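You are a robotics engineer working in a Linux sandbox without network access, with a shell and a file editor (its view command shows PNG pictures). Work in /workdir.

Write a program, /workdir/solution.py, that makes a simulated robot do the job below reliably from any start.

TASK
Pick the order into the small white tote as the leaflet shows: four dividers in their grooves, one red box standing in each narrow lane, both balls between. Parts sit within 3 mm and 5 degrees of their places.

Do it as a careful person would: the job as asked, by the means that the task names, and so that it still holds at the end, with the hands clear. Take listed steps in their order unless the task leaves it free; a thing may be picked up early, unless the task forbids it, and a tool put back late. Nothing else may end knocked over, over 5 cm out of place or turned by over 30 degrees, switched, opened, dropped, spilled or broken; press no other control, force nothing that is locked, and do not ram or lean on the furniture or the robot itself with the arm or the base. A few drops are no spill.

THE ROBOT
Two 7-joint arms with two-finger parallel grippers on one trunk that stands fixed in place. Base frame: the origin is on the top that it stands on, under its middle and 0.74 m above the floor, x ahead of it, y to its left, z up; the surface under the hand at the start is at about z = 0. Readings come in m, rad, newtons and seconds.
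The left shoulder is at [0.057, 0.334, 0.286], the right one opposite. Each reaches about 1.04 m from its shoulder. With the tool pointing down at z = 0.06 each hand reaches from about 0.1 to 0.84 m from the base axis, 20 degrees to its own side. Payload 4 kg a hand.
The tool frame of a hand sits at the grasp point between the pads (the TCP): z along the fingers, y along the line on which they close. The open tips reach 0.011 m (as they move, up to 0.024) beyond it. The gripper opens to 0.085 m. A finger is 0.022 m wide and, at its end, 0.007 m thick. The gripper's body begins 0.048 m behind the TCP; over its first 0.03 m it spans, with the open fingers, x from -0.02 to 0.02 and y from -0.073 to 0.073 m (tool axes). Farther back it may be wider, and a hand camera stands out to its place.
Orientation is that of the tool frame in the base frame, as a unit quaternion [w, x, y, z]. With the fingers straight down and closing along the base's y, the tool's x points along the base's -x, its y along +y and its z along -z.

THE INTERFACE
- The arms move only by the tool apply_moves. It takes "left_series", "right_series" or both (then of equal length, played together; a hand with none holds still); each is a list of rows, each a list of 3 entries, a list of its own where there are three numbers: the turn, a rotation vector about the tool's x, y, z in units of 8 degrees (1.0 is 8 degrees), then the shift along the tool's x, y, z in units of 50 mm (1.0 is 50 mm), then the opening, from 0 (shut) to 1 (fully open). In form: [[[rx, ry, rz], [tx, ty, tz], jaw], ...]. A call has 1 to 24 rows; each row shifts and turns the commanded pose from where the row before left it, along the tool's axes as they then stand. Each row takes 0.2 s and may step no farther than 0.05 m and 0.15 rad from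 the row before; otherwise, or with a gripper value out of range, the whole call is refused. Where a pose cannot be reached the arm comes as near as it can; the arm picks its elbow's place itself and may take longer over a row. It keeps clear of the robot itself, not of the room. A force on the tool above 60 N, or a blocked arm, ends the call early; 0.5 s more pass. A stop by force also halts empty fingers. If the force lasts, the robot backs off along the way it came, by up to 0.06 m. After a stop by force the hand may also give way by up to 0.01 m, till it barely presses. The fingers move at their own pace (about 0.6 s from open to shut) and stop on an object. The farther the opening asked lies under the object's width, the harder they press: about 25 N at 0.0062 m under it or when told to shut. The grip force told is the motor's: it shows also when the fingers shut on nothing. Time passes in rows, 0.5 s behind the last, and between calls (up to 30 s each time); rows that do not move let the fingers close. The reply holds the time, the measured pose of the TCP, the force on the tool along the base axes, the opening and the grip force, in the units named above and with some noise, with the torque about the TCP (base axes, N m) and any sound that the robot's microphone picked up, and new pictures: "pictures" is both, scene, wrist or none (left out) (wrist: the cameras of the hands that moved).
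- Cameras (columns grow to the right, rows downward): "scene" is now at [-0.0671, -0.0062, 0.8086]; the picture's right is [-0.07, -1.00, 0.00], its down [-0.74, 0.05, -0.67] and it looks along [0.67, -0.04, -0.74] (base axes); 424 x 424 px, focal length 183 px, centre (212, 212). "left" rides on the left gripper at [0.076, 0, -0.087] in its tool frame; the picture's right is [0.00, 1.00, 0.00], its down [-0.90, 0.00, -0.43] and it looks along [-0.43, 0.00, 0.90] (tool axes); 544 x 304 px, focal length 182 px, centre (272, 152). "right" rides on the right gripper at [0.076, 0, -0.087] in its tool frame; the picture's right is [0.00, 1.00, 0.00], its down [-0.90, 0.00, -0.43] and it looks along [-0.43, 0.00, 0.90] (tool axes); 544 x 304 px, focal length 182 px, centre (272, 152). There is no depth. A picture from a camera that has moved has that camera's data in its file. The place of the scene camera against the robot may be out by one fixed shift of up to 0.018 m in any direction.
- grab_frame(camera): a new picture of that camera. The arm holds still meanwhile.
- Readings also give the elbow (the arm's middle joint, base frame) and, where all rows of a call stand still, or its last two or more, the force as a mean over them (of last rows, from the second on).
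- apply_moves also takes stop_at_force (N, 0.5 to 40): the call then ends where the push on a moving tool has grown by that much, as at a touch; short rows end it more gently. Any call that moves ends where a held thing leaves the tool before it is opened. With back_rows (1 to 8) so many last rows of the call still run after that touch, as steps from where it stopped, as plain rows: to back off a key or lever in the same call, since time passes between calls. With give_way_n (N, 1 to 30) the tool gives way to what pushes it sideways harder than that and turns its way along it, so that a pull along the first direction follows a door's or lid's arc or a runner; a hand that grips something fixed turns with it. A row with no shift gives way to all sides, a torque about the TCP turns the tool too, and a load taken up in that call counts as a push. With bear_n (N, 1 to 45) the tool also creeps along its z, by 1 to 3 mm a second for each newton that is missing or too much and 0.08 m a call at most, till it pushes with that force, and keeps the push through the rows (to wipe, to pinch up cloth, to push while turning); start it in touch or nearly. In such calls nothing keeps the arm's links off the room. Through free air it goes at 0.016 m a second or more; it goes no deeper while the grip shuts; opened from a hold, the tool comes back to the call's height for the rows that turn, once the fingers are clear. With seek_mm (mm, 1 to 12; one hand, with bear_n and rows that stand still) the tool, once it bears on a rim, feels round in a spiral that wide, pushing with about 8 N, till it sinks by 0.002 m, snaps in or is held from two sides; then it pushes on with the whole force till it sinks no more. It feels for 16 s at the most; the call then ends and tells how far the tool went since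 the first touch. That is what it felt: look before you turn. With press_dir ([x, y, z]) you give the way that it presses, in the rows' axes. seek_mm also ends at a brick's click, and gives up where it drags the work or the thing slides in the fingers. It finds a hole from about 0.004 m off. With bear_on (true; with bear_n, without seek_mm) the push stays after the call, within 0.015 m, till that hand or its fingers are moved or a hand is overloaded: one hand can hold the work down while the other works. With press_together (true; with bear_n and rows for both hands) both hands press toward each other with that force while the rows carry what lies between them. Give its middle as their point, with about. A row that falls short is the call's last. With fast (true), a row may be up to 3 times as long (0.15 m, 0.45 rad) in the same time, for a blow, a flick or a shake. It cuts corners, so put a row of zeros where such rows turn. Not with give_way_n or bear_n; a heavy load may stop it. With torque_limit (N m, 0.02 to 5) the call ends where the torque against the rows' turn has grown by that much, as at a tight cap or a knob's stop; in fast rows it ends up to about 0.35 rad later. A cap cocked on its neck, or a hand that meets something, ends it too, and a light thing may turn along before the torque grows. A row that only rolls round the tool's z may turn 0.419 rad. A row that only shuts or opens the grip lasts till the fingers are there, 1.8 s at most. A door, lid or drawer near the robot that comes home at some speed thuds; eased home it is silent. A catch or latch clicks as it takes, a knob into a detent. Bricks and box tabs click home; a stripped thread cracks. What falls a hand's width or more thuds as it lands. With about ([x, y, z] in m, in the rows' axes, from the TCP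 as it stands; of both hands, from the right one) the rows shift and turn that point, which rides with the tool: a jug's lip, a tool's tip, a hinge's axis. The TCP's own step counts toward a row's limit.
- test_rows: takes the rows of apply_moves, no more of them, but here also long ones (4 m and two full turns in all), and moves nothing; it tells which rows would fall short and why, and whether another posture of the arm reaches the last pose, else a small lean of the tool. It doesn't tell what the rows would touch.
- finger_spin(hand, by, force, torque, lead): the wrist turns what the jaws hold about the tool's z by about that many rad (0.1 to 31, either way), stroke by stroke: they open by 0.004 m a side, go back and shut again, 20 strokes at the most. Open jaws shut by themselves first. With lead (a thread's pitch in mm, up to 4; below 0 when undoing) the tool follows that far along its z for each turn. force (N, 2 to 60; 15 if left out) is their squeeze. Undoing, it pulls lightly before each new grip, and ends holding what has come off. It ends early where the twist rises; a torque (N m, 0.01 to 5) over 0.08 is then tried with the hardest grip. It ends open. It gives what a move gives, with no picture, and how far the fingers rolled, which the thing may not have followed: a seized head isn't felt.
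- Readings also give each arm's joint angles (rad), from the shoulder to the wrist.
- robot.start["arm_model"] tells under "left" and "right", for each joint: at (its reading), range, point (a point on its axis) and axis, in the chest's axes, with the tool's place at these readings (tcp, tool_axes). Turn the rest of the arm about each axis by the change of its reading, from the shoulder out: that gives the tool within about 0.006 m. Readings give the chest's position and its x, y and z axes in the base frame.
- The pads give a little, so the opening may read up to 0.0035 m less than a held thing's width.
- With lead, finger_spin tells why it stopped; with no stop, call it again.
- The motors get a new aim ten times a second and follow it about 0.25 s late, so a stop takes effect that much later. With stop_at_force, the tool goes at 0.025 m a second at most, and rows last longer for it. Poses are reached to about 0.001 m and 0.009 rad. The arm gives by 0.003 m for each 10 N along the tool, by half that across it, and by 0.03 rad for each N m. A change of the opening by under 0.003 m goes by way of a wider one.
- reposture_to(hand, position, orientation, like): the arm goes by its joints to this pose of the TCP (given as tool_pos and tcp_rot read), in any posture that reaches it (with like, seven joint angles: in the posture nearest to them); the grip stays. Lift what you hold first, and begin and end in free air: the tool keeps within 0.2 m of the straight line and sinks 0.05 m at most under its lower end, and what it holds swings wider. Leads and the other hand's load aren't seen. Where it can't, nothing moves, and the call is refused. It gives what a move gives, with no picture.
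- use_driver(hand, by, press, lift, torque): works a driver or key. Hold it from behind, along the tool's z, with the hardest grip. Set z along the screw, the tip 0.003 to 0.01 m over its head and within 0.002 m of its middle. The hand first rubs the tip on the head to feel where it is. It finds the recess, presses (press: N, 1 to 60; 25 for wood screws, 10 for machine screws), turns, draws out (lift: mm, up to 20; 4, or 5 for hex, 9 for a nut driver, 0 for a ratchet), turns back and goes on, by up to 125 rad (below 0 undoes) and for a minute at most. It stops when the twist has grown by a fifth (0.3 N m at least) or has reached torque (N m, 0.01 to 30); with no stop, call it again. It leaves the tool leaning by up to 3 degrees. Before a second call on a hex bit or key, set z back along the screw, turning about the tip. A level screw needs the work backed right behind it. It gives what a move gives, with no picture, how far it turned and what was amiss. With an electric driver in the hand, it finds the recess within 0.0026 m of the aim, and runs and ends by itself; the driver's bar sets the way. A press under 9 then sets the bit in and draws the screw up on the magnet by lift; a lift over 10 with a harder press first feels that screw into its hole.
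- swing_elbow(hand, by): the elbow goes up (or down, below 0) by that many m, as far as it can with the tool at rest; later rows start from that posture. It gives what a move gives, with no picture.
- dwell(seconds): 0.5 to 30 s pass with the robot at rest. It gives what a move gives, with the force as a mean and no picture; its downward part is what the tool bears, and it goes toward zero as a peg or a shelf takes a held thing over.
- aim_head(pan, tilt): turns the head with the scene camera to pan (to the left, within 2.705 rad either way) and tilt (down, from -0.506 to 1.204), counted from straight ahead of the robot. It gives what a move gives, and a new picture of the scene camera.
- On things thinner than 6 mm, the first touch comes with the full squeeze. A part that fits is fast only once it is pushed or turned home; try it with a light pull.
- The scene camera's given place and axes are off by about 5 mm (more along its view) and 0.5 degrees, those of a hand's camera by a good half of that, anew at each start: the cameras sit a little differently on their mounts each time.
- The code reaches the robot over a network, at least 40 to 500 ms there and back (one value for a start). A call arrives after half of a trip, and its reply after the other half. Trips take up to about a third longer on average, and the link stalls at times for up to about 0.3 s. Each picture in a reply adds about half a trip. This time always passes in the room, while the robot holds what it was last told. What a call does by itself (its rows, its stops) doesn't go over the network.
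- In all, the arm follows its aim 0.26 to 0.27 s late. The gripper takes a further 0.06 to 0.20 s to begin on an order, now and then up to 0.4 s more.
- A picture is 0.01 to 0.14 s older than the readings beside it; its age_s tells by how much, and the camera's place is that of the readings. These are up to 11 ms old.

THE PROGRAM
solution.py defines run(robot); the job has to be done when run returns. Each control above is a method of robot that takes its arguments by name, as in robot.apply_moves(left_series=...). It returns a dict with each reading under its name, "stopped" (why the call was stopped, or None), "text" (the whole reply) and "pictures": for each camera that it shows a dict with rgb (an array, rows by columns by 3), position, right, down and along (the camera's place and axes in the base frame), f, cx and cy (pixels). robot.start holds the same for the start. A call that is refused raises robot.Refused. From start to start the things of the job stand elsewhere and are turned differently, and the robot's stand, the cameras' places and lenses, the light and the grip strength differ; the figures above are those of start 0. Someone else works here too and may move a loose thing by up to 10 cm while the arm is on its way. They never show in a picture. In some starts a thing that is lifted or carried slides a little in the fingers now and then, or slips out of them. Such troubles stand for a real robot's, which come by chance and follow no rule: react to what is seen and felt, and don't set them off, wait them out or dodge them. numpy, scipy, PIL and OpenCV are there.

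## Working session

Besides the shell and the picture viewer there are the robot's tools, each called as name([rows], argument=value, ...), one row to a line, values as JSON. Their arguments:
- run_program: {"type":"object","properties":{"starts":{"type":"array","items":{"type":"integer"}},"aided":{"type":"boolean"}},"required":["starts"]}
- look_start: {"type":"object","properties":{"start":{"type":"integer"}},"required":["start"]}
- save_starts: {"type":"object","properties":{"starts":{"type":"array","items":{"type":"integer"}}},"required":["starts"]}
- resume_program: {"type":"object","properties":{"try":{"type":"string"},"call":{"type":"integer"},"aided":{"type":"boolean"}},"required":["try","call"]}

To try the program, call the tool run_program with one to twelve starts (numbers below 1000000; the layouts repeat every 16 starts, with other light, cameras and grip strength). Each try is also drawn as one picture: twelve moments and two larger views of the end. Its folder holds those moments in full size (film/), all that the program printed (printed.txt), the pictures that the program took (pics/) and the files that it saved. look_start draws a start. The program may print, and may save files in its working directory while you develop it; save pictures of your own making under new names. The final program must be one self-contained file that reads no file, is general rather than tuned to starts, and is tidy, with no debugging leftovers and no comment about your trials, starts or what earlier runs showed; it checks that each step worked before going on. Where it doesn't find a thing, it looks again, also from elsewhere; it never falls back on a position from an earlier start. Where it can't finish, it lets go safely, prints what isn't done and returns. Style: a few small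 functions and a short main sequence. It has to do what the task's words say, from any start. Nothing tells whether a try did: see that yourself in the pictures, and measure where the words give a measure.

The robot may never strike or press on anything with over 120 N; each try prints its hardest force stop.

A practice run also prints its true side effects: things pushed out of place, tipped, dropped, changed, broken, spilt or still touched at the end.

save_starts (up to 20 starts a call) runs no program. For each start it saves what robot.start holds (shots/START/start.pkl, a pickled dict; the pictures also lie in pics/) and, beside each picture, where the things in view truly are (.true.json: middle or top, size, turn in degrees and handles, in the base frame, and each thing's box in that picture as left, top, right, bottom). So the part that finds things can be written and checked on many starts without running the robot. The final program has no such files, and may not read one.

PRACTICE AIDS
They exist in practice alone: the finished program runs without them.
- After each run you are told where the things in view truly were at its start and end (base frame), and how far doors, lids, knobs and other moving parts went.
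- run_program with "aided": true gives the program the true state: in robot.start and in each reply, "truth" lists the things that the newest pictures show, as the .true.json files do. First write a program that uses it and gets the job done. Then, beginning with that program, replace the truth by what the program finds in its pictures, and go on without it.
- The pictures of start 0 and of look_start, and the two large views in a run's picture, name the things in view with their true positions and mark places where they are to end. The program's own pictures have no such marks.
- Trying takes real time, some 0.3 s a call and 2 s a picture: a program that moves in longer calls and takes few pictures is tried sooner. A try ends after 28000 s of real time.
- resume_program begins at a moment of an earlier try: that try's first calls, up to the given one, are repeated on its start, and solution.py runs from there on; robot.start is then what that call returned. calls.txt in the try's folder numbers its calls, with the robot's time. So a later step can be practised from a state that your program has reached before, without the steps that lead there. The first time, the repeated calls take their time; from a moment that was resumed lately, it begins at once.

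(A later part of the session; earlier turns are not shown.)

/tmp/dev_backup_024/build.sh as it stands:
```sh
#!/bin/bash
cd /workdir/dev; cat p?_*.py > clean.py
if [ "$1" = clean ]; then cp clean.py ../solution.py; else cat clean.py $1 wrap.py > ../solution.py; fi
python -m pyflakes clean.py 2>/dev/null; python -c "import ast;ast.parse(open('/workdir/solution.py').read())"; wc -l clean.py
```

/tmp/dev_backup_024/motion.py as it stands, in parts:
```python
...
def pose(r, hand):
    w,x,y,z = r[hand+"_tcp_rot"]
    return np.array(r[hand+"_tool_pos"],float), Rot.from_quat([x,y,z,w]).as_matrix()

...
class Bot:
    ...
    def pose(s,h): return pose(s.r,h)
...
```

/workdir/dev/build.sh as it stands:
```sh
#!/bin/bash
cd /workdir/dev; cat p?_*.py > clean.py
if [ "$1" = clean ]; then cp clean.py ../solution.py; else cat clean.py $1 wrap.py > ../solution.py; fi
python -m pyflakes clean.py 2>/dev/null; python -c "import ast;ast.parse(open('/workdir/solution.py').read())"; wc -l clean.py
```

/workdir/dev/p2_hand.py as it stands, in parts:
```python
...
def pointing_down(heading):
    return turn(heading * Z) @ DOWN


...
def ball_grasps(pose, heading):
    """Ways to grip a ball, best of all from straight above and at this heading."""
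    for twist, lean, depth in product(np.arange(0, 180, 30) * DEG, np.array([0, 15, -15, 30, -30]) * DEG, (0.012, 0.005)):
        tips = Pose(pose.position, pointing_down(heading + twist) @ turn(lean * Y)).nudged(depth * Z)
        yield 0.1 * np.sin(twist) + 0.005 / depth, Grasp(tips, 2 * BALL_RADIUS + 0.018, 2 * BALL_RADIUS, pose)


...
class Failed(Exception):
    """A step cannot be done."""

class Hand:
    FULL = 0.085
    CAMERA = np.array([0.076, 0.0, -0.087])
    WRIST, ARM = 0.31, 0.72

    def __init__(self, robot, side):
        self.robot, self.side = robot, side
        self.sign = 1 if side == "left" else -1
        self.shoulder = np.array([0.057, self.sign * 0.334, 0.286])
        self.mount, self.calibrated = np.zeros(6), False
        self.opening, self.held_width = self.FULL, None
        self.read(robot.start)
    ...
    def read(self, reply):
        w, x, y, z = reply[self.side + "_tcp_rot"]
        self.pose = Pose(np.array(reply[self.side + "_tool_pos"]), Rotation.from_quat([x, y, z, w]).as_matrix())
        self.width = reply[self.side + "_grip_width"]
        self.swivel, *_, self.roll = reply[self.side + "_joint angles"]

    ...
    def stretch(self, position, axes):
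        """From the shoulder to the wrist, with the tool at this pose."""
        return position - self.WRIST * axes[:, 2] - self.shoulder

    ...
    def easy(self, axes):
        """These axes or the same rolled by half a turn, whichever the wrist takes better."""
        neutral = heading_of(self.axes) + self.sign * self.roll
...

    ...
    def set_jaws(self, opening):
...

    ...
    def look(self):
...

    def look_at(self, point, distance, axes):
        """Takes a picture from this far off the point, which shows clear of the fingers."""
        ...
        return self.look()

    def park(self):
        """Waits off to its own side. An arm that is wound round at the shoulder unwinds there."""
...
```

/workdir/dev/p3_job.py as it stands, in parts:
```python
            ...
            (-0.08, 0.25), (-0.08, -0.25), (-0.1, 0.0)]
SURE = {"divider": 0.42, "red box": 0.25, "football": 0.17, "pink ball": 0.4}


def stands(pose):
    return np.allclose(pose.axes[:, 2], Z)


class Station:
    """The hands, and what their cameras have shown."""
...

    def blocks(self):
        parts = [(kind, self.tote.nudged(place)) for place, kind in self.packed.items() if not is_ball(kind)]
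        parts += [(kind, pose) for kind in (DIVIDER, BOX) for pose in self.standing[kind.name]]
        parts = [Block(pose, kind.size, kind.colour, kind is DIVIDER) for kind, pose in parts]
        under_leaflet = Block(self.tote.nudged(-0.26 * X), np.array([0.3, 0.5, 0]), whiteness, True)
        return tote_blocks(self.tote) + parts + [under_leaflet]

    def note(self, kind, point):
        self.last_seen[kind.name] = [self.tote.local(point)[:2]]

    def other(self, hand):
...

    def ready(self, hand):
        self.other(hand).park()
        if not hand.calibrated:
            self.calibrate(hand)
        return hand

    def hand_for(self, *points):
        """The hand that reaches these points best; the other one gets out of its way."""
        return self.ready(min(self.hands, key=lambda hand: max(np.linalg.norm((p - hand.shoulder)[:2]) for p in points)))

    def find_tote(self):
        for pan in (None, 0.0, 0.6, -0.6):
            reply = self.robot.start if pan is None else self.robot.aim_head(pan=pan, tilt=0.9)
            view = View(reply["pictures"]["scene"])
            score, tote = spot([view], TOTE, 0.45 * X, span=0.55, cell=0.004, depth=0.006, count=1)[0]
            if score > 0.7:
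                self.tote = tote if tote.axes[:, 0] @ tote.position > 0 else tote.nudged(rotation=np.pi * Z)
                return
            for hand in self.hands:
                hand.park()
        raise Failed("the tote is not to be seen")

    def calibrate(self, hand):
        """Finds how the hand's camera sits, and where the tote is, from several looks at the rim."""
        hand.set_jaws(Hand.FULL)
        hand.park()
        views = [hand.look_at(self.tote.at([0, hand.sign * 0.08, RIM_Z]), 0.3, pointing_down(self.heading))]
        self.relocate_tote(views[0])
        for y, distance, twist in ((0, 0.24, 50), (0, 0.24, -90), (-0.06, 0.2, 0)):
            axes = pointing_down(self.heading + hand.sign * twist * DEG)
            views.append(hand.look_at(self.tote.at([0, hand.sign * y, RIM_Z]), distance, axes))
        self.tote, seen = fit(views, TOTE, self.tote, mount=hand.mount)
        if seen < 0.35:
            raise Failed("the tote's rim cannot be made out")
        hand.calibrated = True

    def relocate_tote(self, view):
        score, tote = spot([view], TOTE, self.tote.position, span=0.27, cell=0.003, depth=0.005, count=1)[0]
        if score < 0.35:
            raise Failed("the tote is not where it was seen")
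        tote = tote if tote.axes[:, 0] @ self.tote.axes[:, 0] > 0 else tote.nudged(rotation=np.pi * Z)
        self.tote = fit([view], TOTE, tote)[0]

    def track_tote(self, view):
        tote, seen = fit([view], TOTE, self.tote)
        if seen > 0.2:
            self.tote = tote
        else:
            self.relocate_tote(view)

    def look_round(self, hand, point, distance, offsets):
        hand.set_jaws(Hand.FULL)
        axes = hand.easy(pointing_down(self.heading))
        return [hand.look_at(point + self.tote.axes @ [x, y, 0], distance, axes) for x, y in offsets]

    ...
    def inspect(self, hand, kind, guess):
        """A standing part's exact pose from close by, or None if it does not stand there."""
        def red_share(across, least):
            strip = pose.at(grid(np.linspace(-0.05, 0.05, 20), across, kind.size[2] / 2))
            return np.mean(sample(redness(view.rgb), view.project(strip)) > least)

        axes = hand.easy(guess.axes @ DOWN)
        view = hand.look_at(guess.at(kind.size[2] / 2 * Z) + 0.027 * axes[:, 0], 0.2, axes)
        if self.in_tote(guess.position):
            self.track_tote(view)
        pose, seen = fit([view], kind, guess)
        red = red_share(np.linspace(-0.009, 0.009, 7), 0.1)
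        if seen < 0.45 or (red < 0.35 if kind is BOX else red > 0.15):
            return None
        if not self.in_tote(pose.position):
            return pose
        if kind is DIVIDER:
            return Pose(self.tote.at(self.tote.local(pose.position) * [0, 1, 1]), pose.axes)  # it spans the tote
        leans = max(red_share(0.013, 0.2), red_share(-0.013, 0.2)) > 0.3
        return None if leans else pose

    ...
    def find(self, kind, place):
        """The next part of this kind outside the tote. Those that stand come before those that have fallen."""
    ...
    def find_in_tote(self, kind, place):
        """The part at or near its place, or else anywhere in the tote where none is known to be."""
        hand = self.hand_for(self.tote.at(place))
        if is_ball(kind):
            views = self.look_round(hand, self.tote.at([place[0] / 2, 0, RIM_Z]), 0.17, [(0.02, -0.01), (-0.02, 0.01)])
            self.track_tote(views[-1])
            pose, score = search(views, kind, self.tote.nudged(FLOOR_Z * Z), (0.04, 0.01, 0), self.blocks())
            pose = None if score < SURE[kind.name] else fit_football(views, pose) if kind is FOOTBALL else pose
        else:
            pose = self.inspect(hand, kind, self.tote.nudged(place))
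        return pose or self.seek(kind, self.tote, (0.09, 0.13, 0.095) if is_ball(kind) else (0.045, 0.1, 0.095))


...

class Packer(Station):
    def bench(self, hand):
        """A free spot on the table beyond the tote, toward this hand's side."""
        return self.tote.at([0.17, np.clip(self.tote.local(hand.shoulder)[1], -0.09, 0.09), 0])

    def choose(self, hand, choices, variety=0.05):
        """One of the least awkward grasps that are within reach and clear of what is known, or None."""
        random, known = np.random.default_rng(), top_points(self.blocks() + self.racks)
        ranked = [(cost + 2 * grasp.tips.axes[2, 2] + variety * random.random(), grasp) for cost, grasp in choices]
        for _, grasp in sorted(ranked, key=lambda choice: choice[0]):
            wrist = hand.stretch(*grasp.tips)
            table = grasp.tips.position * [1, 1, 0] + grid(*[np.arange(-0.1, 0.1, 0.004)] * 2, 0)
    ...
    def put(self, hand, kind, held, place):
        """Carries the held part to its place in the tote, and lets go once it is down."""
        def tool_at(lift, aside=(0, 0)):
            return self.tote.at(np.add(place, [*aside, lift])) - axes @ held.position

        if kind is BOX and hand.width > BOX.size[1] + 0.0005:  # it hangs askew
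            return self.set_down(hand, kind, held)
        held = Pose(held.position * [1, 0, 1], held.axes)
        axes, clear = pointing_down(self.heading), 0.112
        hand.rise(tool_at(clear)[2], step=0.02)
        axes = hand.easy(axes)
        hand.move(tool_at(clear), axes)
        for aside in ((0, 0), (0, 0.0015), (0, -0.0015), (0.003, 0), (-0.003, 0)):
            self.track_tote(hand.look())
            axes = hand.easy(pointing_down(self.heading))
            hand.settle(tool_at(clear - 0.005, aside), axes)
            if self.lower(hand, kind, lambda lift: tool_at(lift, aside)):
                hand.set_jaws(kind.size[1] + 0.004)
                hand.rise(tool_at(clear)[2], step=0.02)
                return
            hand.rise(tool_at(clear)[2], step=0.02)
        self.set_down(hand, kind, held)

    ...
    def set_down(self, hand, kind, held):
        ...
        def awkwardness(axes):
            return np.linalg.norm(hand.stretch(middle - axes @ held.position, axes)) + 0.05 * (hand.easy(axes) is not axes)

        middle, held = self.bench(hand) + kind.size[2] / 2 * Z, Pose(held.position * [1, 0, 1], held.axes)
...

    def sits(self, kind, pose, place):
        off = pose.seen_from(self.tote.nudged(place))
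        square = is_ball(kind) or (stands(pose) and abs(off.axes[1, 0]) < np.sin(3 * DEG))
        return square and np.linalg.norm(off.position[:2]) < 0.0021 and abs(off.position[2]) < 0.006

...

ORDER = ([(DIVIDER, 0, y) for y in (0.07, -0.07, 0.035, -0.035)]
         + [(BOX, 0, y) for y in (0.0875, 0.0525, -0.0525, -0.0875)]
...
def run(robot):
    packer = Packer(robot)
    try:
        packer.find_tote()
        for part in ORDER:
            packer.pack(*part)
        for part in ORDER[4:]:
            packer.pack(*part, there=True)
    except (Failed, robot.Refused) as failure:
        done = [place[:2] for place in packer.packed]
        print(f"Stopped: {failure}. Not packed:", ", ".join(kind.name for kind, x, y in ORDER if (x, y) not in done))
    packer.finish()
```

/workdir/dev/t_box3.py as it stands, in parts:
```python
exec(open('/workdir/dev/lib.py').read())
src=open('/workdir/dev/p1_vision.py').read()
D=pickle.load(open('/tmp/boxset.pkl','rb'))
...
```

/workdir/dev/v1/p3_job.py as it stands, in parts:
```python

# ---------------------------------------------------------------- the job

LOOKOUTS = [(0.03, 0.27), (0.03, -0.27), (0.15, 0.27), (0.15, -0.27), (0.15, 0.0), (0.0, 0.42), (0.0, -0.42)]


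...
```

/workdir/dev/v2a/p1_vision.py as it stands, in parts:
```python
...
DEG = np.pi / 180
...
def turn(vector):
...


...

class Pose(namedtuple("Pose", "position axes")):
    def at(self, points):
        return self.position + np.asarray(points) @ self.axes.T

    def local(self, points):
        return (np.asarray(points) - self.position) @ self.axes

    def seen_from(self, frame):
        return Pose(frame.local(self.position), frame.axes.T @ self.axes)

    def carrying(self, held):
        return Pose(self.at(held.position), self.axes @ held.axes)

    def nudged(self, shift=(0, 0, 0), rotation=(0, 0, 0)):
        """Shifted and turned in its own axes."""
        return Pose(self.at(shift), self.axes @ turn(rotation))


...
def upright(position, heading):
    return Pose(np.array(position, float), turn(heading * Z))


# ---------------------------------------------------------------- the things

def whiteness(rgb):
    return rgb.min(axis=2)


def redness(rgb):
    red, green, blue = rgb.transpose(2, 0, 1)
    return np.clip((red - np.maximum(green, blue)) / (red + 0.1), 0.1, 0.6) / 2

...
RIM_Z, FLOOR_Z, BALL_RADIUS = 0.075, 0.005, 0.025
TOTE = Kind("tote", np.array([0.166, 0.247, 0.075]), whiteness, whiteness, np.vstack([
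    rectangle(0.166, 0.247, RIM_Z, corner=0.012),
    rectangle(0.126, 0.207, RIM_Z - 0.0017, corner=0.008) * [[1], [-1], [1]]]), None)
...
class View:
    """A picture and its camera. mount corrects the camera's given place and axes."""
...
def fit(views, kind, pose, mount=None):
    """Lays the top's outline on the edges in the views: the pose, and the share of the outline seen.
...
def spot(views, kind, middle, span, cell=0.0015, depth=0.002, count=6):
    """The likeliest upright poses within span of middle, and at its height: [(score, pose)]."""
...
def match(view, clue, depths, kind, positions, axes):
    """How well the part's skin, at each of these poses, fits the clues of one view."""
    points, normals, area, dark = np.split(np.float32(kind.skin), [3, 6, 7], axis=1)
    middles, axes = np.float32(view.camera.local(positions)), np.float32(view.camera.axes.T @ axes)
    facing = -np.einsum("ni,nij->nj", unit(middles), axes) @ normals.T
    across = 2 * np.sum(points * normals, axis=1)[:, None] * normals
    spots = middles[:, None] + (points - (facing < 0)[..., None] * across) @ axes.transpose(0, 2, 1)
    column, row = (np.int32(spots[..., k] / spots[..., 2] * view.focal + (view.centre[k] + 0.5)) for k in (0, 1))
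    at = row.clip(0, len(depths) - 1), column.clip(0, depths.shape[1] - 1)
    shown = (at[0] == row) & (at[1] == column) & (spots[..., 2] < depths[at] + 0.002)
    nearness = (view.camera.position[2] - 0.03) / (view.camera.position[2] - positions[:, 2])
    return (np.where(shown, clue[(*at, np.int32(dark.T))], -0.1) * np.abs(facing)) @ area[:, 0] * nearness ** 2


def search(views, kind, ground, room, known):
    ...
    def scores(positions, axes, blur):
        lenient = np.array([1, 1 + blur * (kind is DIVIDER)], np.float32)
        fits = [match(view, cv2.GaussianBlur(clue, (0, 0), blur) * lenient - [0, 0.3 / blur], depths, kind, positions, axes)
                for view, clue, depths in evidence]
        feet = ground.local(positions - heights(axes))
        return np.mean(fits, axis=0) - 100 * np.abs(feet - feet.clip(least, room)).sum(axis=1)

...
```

```bash
cd /workdir/dev && mkdir -p v2b && cp p1_vision.py p2_hand.py p3_job.py v2b/ && python - <<'EOF'
def sub(path, pairs):
    s=open(path).read()
    for old,new in pairs:
        assert s.count(old)==1,(path,old,s.count(old))
        s=s.replace(old,new)
    open(path,'w').write(s)

p=open('p3_job.py').read()
a=p.index('    def find_tote(self):'); b=p.index('    def look_round(')
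p=p[:a]+'''    def find_tote(self):
        """Finds the tote roughly, with the head's camera."""
        for pan in (None, 0.0, 0.6, -0.6):
            reply = self.robot.start if pan is None else self.robot.aim_head(pan=pan, tilt=0.9)
            view = View(reply["pictures"]["scene"])
            score, tote = spot([view], TOTE, 0.45 * X, span=0.55, cell=0.004, depth=0.006, count=1)[0]
            if score > 0.7:
                self.tote = facing(tote, tote.position)
                return
            for hand in self.hands:
                hand.park()
        raise Failed("the tote is not to be seen")

    def relocate_tote(self, hand):
        """Finds the tote with the hand's camera, from above its last place or from beside that: the view of it."""
        for y in (0.08, -0.08, 0.2):
            view = hand.look_at(self.tote.at([0, hand.sign * y, RIM_Z]), 0.3, pointing_down(self.heading))
            score, tote = spot([view], TOTE, self.tote.position, span=0.27, cell=0.003, depth=0.005, count=1)[0]
            if score > 0.35:
                self.tote = fit([view], TOTE, facing(tote, self.tote.axes[:, 0]))[0]
                return view
        raise Failed("the tote is not where it was seen")

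    def track_tote(self, hand, view):
        """Brings the tote's pose up to date, as it has play in its jig."""
        tote, seen = fit([view], TOTE, self.tote)
        if seen > 0.2:
            self.tote = tote
        else:
            self.relocate_tote(hand)

    def calibrate(self, hand):
        """Finds how the hand's camera sits, and where the tote is, from several looks at the rim."""
        hand.set_jaws(Hand.FULL)
        hand.park()
        for farther in (0, 0.03):
            views = [self.relocate_tote(hand)]
            for y, distance, twist in ((0, 0.24, 50), (0, 0.24, -90), (-0.06, 0.2, 0)):
                axes = pointing_down(self.heading + hand.sign * twist * DEG)
                views.append(hand.look_at(self.tote.at([0, hand.sign * y, RIM_Z]), distance + farther, axes))
            tote, seen = fit(views, TOTE, self.tote, mount=hand.mount)
            if seen > 0.35:
                self.tote, hand.calibrated = tote, True
                return
        raise Failed("the tote's rim cannot be made out")

'''+p[b:]
open('p3_job.py','w').write(p)
sub('p3_job.py',[
 ("            self.track_tote(view)\n","            self.track_tote(hand, view)\n"),
 ("self.track_tote(views[-1])","self.track_tote(hand, views[-1])"),
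 ("self.track_tote(hand.look())","self.track_tote(hand, hand.look())"),
 ('''def stands(pose):
    return np.allclose(pose.axes[:, 2], Z)


''',''),
 ('''        return self.ready(min(self.hands, key=lambda hand: max(np.linalg.norm((p - hand.shoulder)[:2]) for p in points)))
''','''        def farthest(hand):
            return max(np.linalg.norm((point - hand.shoulder)[:2]) for point in points)

        return self.ready(min(self.hands, key=farthest))
'''),
 ('''            return np.linalg.norm(hand.stretch(middle - axes @ held.position, axes)) + 0.05 * (hand.easy(axes) is not axes)
''','''            wrist = hand.stretch(middle - axes @ held.position, axes)
            return np.linalg.norm(wrist) + 0.05 * (hand.easy(axes) is not axes)
'''),
 ('''    def blocks(self):
''','''    def blocks(self):
        """What is known to be there."""
'''),
 ('''    def note(self, kind, point):
''','''    def note(self, kind, point):
        """Remembers where to look first, should this part go astray."""
'''),
 ('''    def ready(self, hand):
''','''    def ready(self, hand):
        """Makes way for the hand, and sees to its camera before its first use."""
'''),
 ('''        """The hand that reaches these points best; the other one gets out of its way."""
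''','''        """The hand that reaches these points best, ready for use."""
'''),
 ('''    def look_round(self, hand, point, distance, offsets):
''','''    def look_round(self, hand, point, distance, offsets):
        """Views of the point from several places."""
'''),
 ('''class Packer(Station):
    def bench''','''class Packer(Station):
    """Brings parts to their places. A place is the part's middle, in the tote's axes."""

    def bench'''),
 ('''    def sits(self, kind, pose, place):
''','''    def sits(self, kind, pose, place):
        """Whether the part is at its place, with a margin for what the camera may misjudge."""
'''),
 ('''SURE = {''','''# The least score of a search that counts as a find.
SURE = {'''),
 ('''ORDER = ([''','''# ---------------------------------------------------------------- the job

# The leaflet's order, with each part's x and y in the tote.
ORDER = (['''),
 ('''        for part in ORDER[4:]:
''','''        for part in ORDER[4:]:  # the boxes and balls stand free, and may have been brushed since
'''),
])
sub('p1_vision.py',[
 ('''    return Pose(np.array(position, float), turn(heading * Z))

''','''    return Pose(np.array(position, float), turn(heading * Z))


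def stands(pose):
    return np.allclose(pose.axes[:, 2], Z)


def facing(pose, direction):
    """The pose or the same turned half round, whichever has its x toward the direction."""
    return pose if pose.axes[:, 0] @ direction > 0 else pose.nudged(rotation=np.pi * Z)

'''),
 ('''        fits = [match(view, cv2.GaussianBlur(clue, (0, 0), blur) * lenient - [0, 0.3 / blur], depths, kind, positions, axes)
                for view, clue, depths in evidence]
''','''        fits = []
        for view, clue, depths in evidence:
            blurred = cv2.GaussianBlur(clue, (0, 0), blur) * lenient - [0, 0.3 / blur]
            fits.append(match(view, blurred, depths, kind, positions, axes))
'''),
 ('''    facing = -np.einsum(''','''    toward = -np.einsum('''),
 ('''(points - (facing < 0)''','''(points - (toward < 0)'''),
 ('''np.abs(facing))''','''np.abs(toward))'''),
 ('''class Pose(namedtuple("Pose", "position axes")):
''','''class Pose(namedtuple("Pose", "position axes")):
    """A place and three axes, the columns of a matrix."""

'''),
])
sub('p2_hand.py',[
 ('''    for twist, lean, depth in product(np.arange(0, 180, 30) * DEG, np.array([0, 15, -15, 30, -30]) * DEG, (0.012, 0.005)):
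''','''    twists, leans = np.arange(0, 180, 30) * DEG, np.array([0, 15, -15, 30, -30]) * DEG
    for twist, lean, depth in product(twists, leans, (0.012, 0.005)):
'''),
 ('''class Hand:
    FULL''','''class Hand:
    """One arm, with its gripper and camera. pose is where the tool is read to be; axes is how it is told to point."""

    FULL'''),
])
EOF
awk 'length>120{print FILENAME": "FNR": "length}' p?_*.py
cat > inj_tote.py <<'EOF'

# ---- test: the believed tote pose is put off, as if the tote had been moved
ORDER = [ORDER[0], ORDER[4], ORDER[8]]
_put0 = Packer.put
def _put1(s, hand, kind, held, place):
    s.tote = s.tote.nudged([0.03, -0.06, 0], 0.15 * Z)
    return _put0(s, hand, kind, held, place)
Packer.put = _put1
_ft0 = Station.find_tote
def _ft1(s):
    _ft0(s); s.tote = s.tote.nudged([-0.05, 0.08, 0])
Station.find_tote = _ft1
EOF
./build.sh inj_tote.py
```

```text
1057 clean.py
```

run_program(starts=[86,87,88], aided=true)

```text
start 86: the program ran to its end; ended at 263 s after 148 calls; force stops 0; side effects: none; picture: runs/029_start86/film.png
truly, at the start (base frame, m): short divider middle [0.53, 0.402, 0.036], turned 45.0 degrees; short divider middle [0.559, 0.432, 0.036], turned 45.0 degrees; short divider middle [0.593, 0.466, 0.036], turned 45.0 degrees; short divider middle [0.623, 0.496, 0.036], turned 45.0 degrees; small red box middle [0.143, -0.034, 0.05], turned 135.0 degrees; small red box middle [0.182, 0.005, 0.05], turned 135.0 degrees; small red box middle [0.221, 0.044, 0.05], turned 135.0 degrees; small red box middle [0.26, 0.083, 0.05], turned 135.0 degrees; toy football middle [0.647, 0.301, 0.029], turned 55.0 degrees; toy ball middle [0.711, 0.364, 0.029], turned 55.0 degrees; leaflet middle [0.246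, 0.54, 0.133], turned 42.0 degrees; small order tote middle [0.407, 0.23, 0.038], turned 45.0 degrees
truly, at the end (base frame, m): short divider middle [0.457, 0.28, 0.036], turned 45.0 degrees; short divider middle [0.559, 0.432, 0.036], turned 45.0 degrees; short divider middle [0.593, 0.466, 0.036], turned 45.0 degrees; short divider middle [0.623, 0.496, 0.036], turned 45.0 degrees; small red box middle [0.143, -0.034, 0.05], turned 135.0 degrees; small red box middle [0.182, 0.005, 0.05], turned 135.0 degrees; small red box middle [0.221, 0.044, 0.05], turned 135.0 degrees; small red box middle [0.47, 0.292, 0.05], turned 135.0 degrees; toy football middle [0.428, 0.21, 0.03], turned 55.0 degrees; toy ball middle [0.711, 0.364, 0.029], turned 55.0 degrees; small order tote middle [0.408, 0.23, 0.038], turned 45.0 degrees; leaflet middle [0.246, 0.54, 0.133], turned 42.0 degrees
 258.7 EV D R F elbow 0.52
ution.py", line 1167, in _state
    e = min((q - [x, y, FLOOR_Z + k.size[2] / 2] for k, x, y in ORDER if k is kind[0]), key=np.linalg.norm) * 1000
        ~~~^^^^^^^^^^^^^^^^^^^^^^^^^^^^^^^^^^^^^^^^^^^^^^^^^^^^^^^^^^^^^^^^^^^^^^^^^^^^^^^^^^^^^^^^^^^^^^^^
ValueError: min() iterable argument is empty

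start 87: the program ran to its end; ended at 297 s after 174 calls; force stops 0; side effects: none; picture: runs/029_start87/film.png
truly, at the start (base frame, m): short divider middle [0.44, 0.309, 0.036], turned 90.0 degrees; short divider middle [0.44, 0.351, 0.036], turned 90.0 degrees; short divider middle [0.44, 0.399, 0.036], turned 90.0 degrees; short divider middle [0.44, 0.441, 0.036], turned 90.0 degrees; small red box middle [0.475, -0.273, 0.05], turned 180.0 degrees; small red box middle [0.475, -0.218, 0.05], turned 180.0 degrees; small red box middle [0.475, -0.163, 0.05], turned 180.0 degrees; small red box middle [0.475, -0.108, 0.05], turned 180.0 degrees; toy football middle [0.595, 0.32, 0.029], turned 100.0 degrees; toy ball middle [0.595, 0.41, 0.029], turned 100.0 degrees; leaflet middle [0.22, -0.01, 0.133], turned 87.0 degrees; small order tote middle [0.475, 0.1, 0.038], turned 90.0 degrees
truly, at the end (base frame, m): short divider middle [0.474, 0.171, 0.036], turned 90.0 degrees; short divider middle [0.44, 0.351, 0.036], turned 90.0 degrees; short divider middle [0.44, 0.399, 0.036], turned 90.0 degrees; short divider middle [0.44, 0.441, 0.036], turned 90.0 degrees; small red box middle [0.475, -0.273, 0.05], turned 180.0 degrees; small red box middle [0.475, -0.218, 0.05], turned 180.0 degrees; small red box middle [0.475, -0.163, 0.05], turned 180.0 degrees; small red box middle [0.474, 0.188, 0.05], turned 180.0 degrees; toy football middle [0.503, 0.1, 0.03], turned 100.0 degrees; toy ball middle [0.595, 0.41, 0.029], turned 100.0 degrees; small order tote middle [0.474, 0.101, 0.038], turned 90.0 degrees; leaflet middle [0.22, -0.01, 0.133], turned 87.0 degrees
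 292.1 EV D R F elbow 0.54
ution.py", line 1167, in _state
    e = min((q - [x, y, FLOOR_Z + k.size[2] / 2] for k, x, y in ORDER if k is kind[0]), key=np.linalg.norm) * 1000
        ~~~^^^^^^^^^^^^^^^^^^^^^^^^^^^^^^^^^^^^^^^^^^^^^^^^^^^^^^^^^^^^^^^^^^^^^^^^^^^^^^^^^^^^^^^^^^^^^^^^
ValueError: min() iterable argument is empty

start 88: the program ran to its end; ended at 285 s after 164 calls; force stops 0; side effects: none; picture: runs/029_start88/film.png
truly, at the start (base frame, m): short divider middle [0.44, 0.209, 0.036], turned 90.0 degrees; short divider middle [0.44, 0.251, 0.036], turned 90.0 degrees; short divider middle [0.44, 0.299, 0.036], turned 90.0 degrees; short divider middle [0.44, 0.341, 0.036], turned 90.0 degrees; small red box middle [0.475, -0.372, 0.05], turned -180.0 degrees; small red box middle [0.475, -0.317, 0.05], turned -180.0 degrees; small red box middle [0.475, -0.262, 0.05], turned -180.0 degrees; small red box middle [0.475, -0.207, 0.05], turned -180.0 degrees; toy football middle [0.595, 0.22, 0.029], turned 100.0 degrees; toy ball middle [0.595, 0.31, 0.029], turned 100.0 degrees; small order tote middle [0.475, 0.0, 0.038], turned 90.0 degrees; leaflet middle [0.208, 0.033, 0.133], turned 97.0 degrees
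truly, at the end (base frame, m): short divider middle [0.474, 0.072, 0.036], turned 90.0 degrees; short divider middle [0.44, 0.251, 0.036], turned 90.0 degrees; short divider middle [0.44, 0.299, 0.036], turned 90.0 degrees; short divider middle [0.44, 0.341, 0.036], turned 90.0 degrees; small red box middle [0.475, -0.372, 0.05], turned -180.0 degrees; small red box middle [0.475, -0.317, 0.05], turned -180.0 degrees; small red box middle [0.475, -0.262, 0.05], turned -180.0 degrees; small red box middle [0.474, 0.09, 0.05], turned -180.0 degrees; toy football middle [0.505, 0.003, 0.03], turned 99.0 degrees; toy ball middle [0.595, 0.31, 0.029], turned 100.0 degrees; small order tote middle [0.475, 0.002, 0.038], turned 90.0 degrees; leaflet middle [0.208, 0.033, 0.133], turned 97.0 degrees
 279.4 EV D R F elbow 0.54
ution.py", line 1167, in _state
    e = min((q - [x, y, FLOOR_Z + k.size[2] / 2] for k, x, y in ORDER if k is kind[0]), key=np.linalg.norm) * 1000
        ~~~^^^^^^^^^^^^^^^^^^^^^^^^^^^^^^^^^^^^^^^^^^^^^^^^^^^^^^^^^^^^^^^^^^^^^^^^^^^^^^^^^^^^^^^^^^^^^^^^
ValueError: min() iterable argument is empty
```

```bash
cd /workdir; for s in 86 87 88; do echo == $s; grep -A14 "> put" runs/029_start$s/log.txt | grep -E "fit tote|spot tote|> put" | cut -c1-150; done; grep -h "fit tote" runs/02[78]_start*/log.txt | sed 's/.*seen \([0-9.]*\).*/\1/' | sort -n | awk '{a[NR]=$1} END{print NR, a[1], a[2], a[5], a[int(NR/20)], a[int(NR/2)]}'
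```

```text
== 86
  61.4 > put #34 left divider
  65.4 fit tote [387.8 166.7   0. ] -34.40 seen 0.05 moved [1.9 1.  0. ] err [-19.2 -63.3   0. ] yaw 10.6 tilt 0
  69.6 spot tote 0.9s [(0.99, 407, 229, 134)]
  69.6 fit tote [407.3 229.6   0. ] -44.98 seen 0.98 moved [0.4 1.  0. ] err [ 0.3 -0.4  0. ] yaw 0.0 tilt 0
 126.1 > put #77 left red box
 130.0 fit tote [383.5 167.    0. ] -32.39 seen 0.06 moved [-3.3  0.5  0. ] err [-24.5 -63.    0. ] yaw 12.6 tilt 0
 134.2 spot tote 0.7s [(0.92, 411, 232, 136)]
 134.2 fit tote [408.4 230.    0. ] -45.20 seen 0.86 moved [-2.4 -2.5  0. ] err [ 0.4 -0.   0. ] yaw -0.2 tilt 0
 217.0 > put #122 left football
 221.5 fit tote [384.  168.6   0. ] -44.97 seen 0.14 moved [-2.5  2.3  0. ] err [-24.  -61.4   0. ] yaw 0.0 tilt 0
 226.2 spot tote 0.7s [(1.0, 411, 229, 136)]
 226.2 fit tote [408.3 229.8   0. ] -45.24 seen 0.88 moved [-2.2  0.5  0. ] err [ 0.3 -0.2  0. ] yaw -0.2 tilt 0
== 87
  64.6 > put #38 left divider
  68.4 fit tote [507.7  43.7   0. ] 9.06 seen 0.05 moved [2.7 3.9 0. ] err [ 32.7 -56.3   0. ] yaw 9.1 tilt 0
  72.4 spot tote 0.8s [(1.0, 475, 106, 0)]
  72.4 fit tote [475.2 100.    0. ] 0.01 seen 0.93 moved [ 0.2 -5.8  0. ] err [0.2 0.  0. ] yaw 0.0 tilt 0
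 160.2 > put #102 left red box
 163.9 fit tote [506.   44.9   0. ] 5.40 seen 0.06 moved [2.7 4.7 0. ] err [ 32.  -56.1   0. ] yaw 5.4 tilt 0
 167.6 spot tote 0.8s [(0.92, 476, 100, 180)]
 167.6 fit tote [474.6 100.7   0. ] 0.10 seen 0.90 moved [-1.7  0.5  0. ] err [ 0.6 -0.3  0. ] yaw 0.1 tilt 0
 246.4 > put #147 left football
 252.2 fit tote [505.5  45.    0. ] 3.74 seen 0.07 moved [1.2 3.9 0. ] err [ 31.5 -56.    0. ] yaw 3.7 tilt 0
 257.3 spot tote 0.7s [(1.0, 474, 98, 0)]
 257.3 fit tote [474.7 100.8   0. ] 0.11 seen 0.88 moved [0.3 2.7 0. ] err [ 0.7 -0.2  0. ] yaw 0.1 tilt 0
== 88
  63.8 > put #36 left divider
  67.6 fit tote [504.8 -54.    0. ] 8.95 seen 0.06 moved [-0.3  5.1  0. ] err [ 29.8 -54.    0. ] yaw 9.0 tilt 0
  71.5 spot tote 0.9s [(1.0, 472, 4, 0)]
  71.5 fit tote [474.9   0.9   0. ] 0.01 seen 0.90 moved [ 2.8 -3.   0. ] err [-0.1  0.9  0. ] yaw 0.0 tilt 0
 144.0 > put #92 right red box
 148.0 fit tote [506.2 -59.1   0. ] 11.58 seen 0.04 moved [ 0.6 -0.3  0. ] err [ 31.2 -60.1   0. ] yaw 11.6 tilt 0
 152.2 spot tote 0.8s [(1.0, 476, 4, 0)]
 152.2 fit tote [476.2   1.    0. ] 0.01 seen 0.87 moved [ 0.6 -3.1  0. ] err [1.2 0.  0. ] yaw 0.0 tilt 0
 237.6 > put #138 left football
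 241.8 fit tote [503.5 -60.4   0. ] 6.51 seen 0.04 moved [-1.7 -2.7  0. ] err [ 28.5 -62.4   0. ] yaw 6.5 tilt 0
 246.1 spot tote 0.8s [(0.98, 478, 5, 0)]
 246.1 fit tote [475.2   2.4   0. ] -0.02 seen 0.83 moved [-3.  -2.9  0. ] err [0.2 0.4 0. ] yaw -0.0 tilt 0
696 0.31 0.32 0.34 0.39 0.71
```

```bash
cd /workdir/dev && ./build.sh clean && python -m pyflakes ../solution.py; grep -nE "open\(|pickle|truth|print\(|time\." ../solution.py; cp ../solution.py ../solution_v2c.py
cat > chk.py <<'EOF'
"""chk.py RUN: end errors from the run's saved reply, if there is one."""
import sys, glob, os
for d in sorted(glob.glob('/workdir/runs/%s_start*' % sys.argv[1])): print(d, os.listdir(d))
EOF
python chk.py 029 | head -1
```

```text
1057 clean.py
960:        """Gets a fallen part in hand, ready to go in: hand and pose in it. Else it makes that easier next time."""
1056:        print(f"Stopped: {failure}. Not packed:", ", ".join(kind.name for kind, x, y in ORDER if (x, y) not in done))
/workdir/runs/029_start86 ['log.txt', 'film', 'calls.txt', 'solution.py', 'pics.pkl', 'printed.txt', 'pics', 'film.png']
python3.13: No module named pyflakes
```

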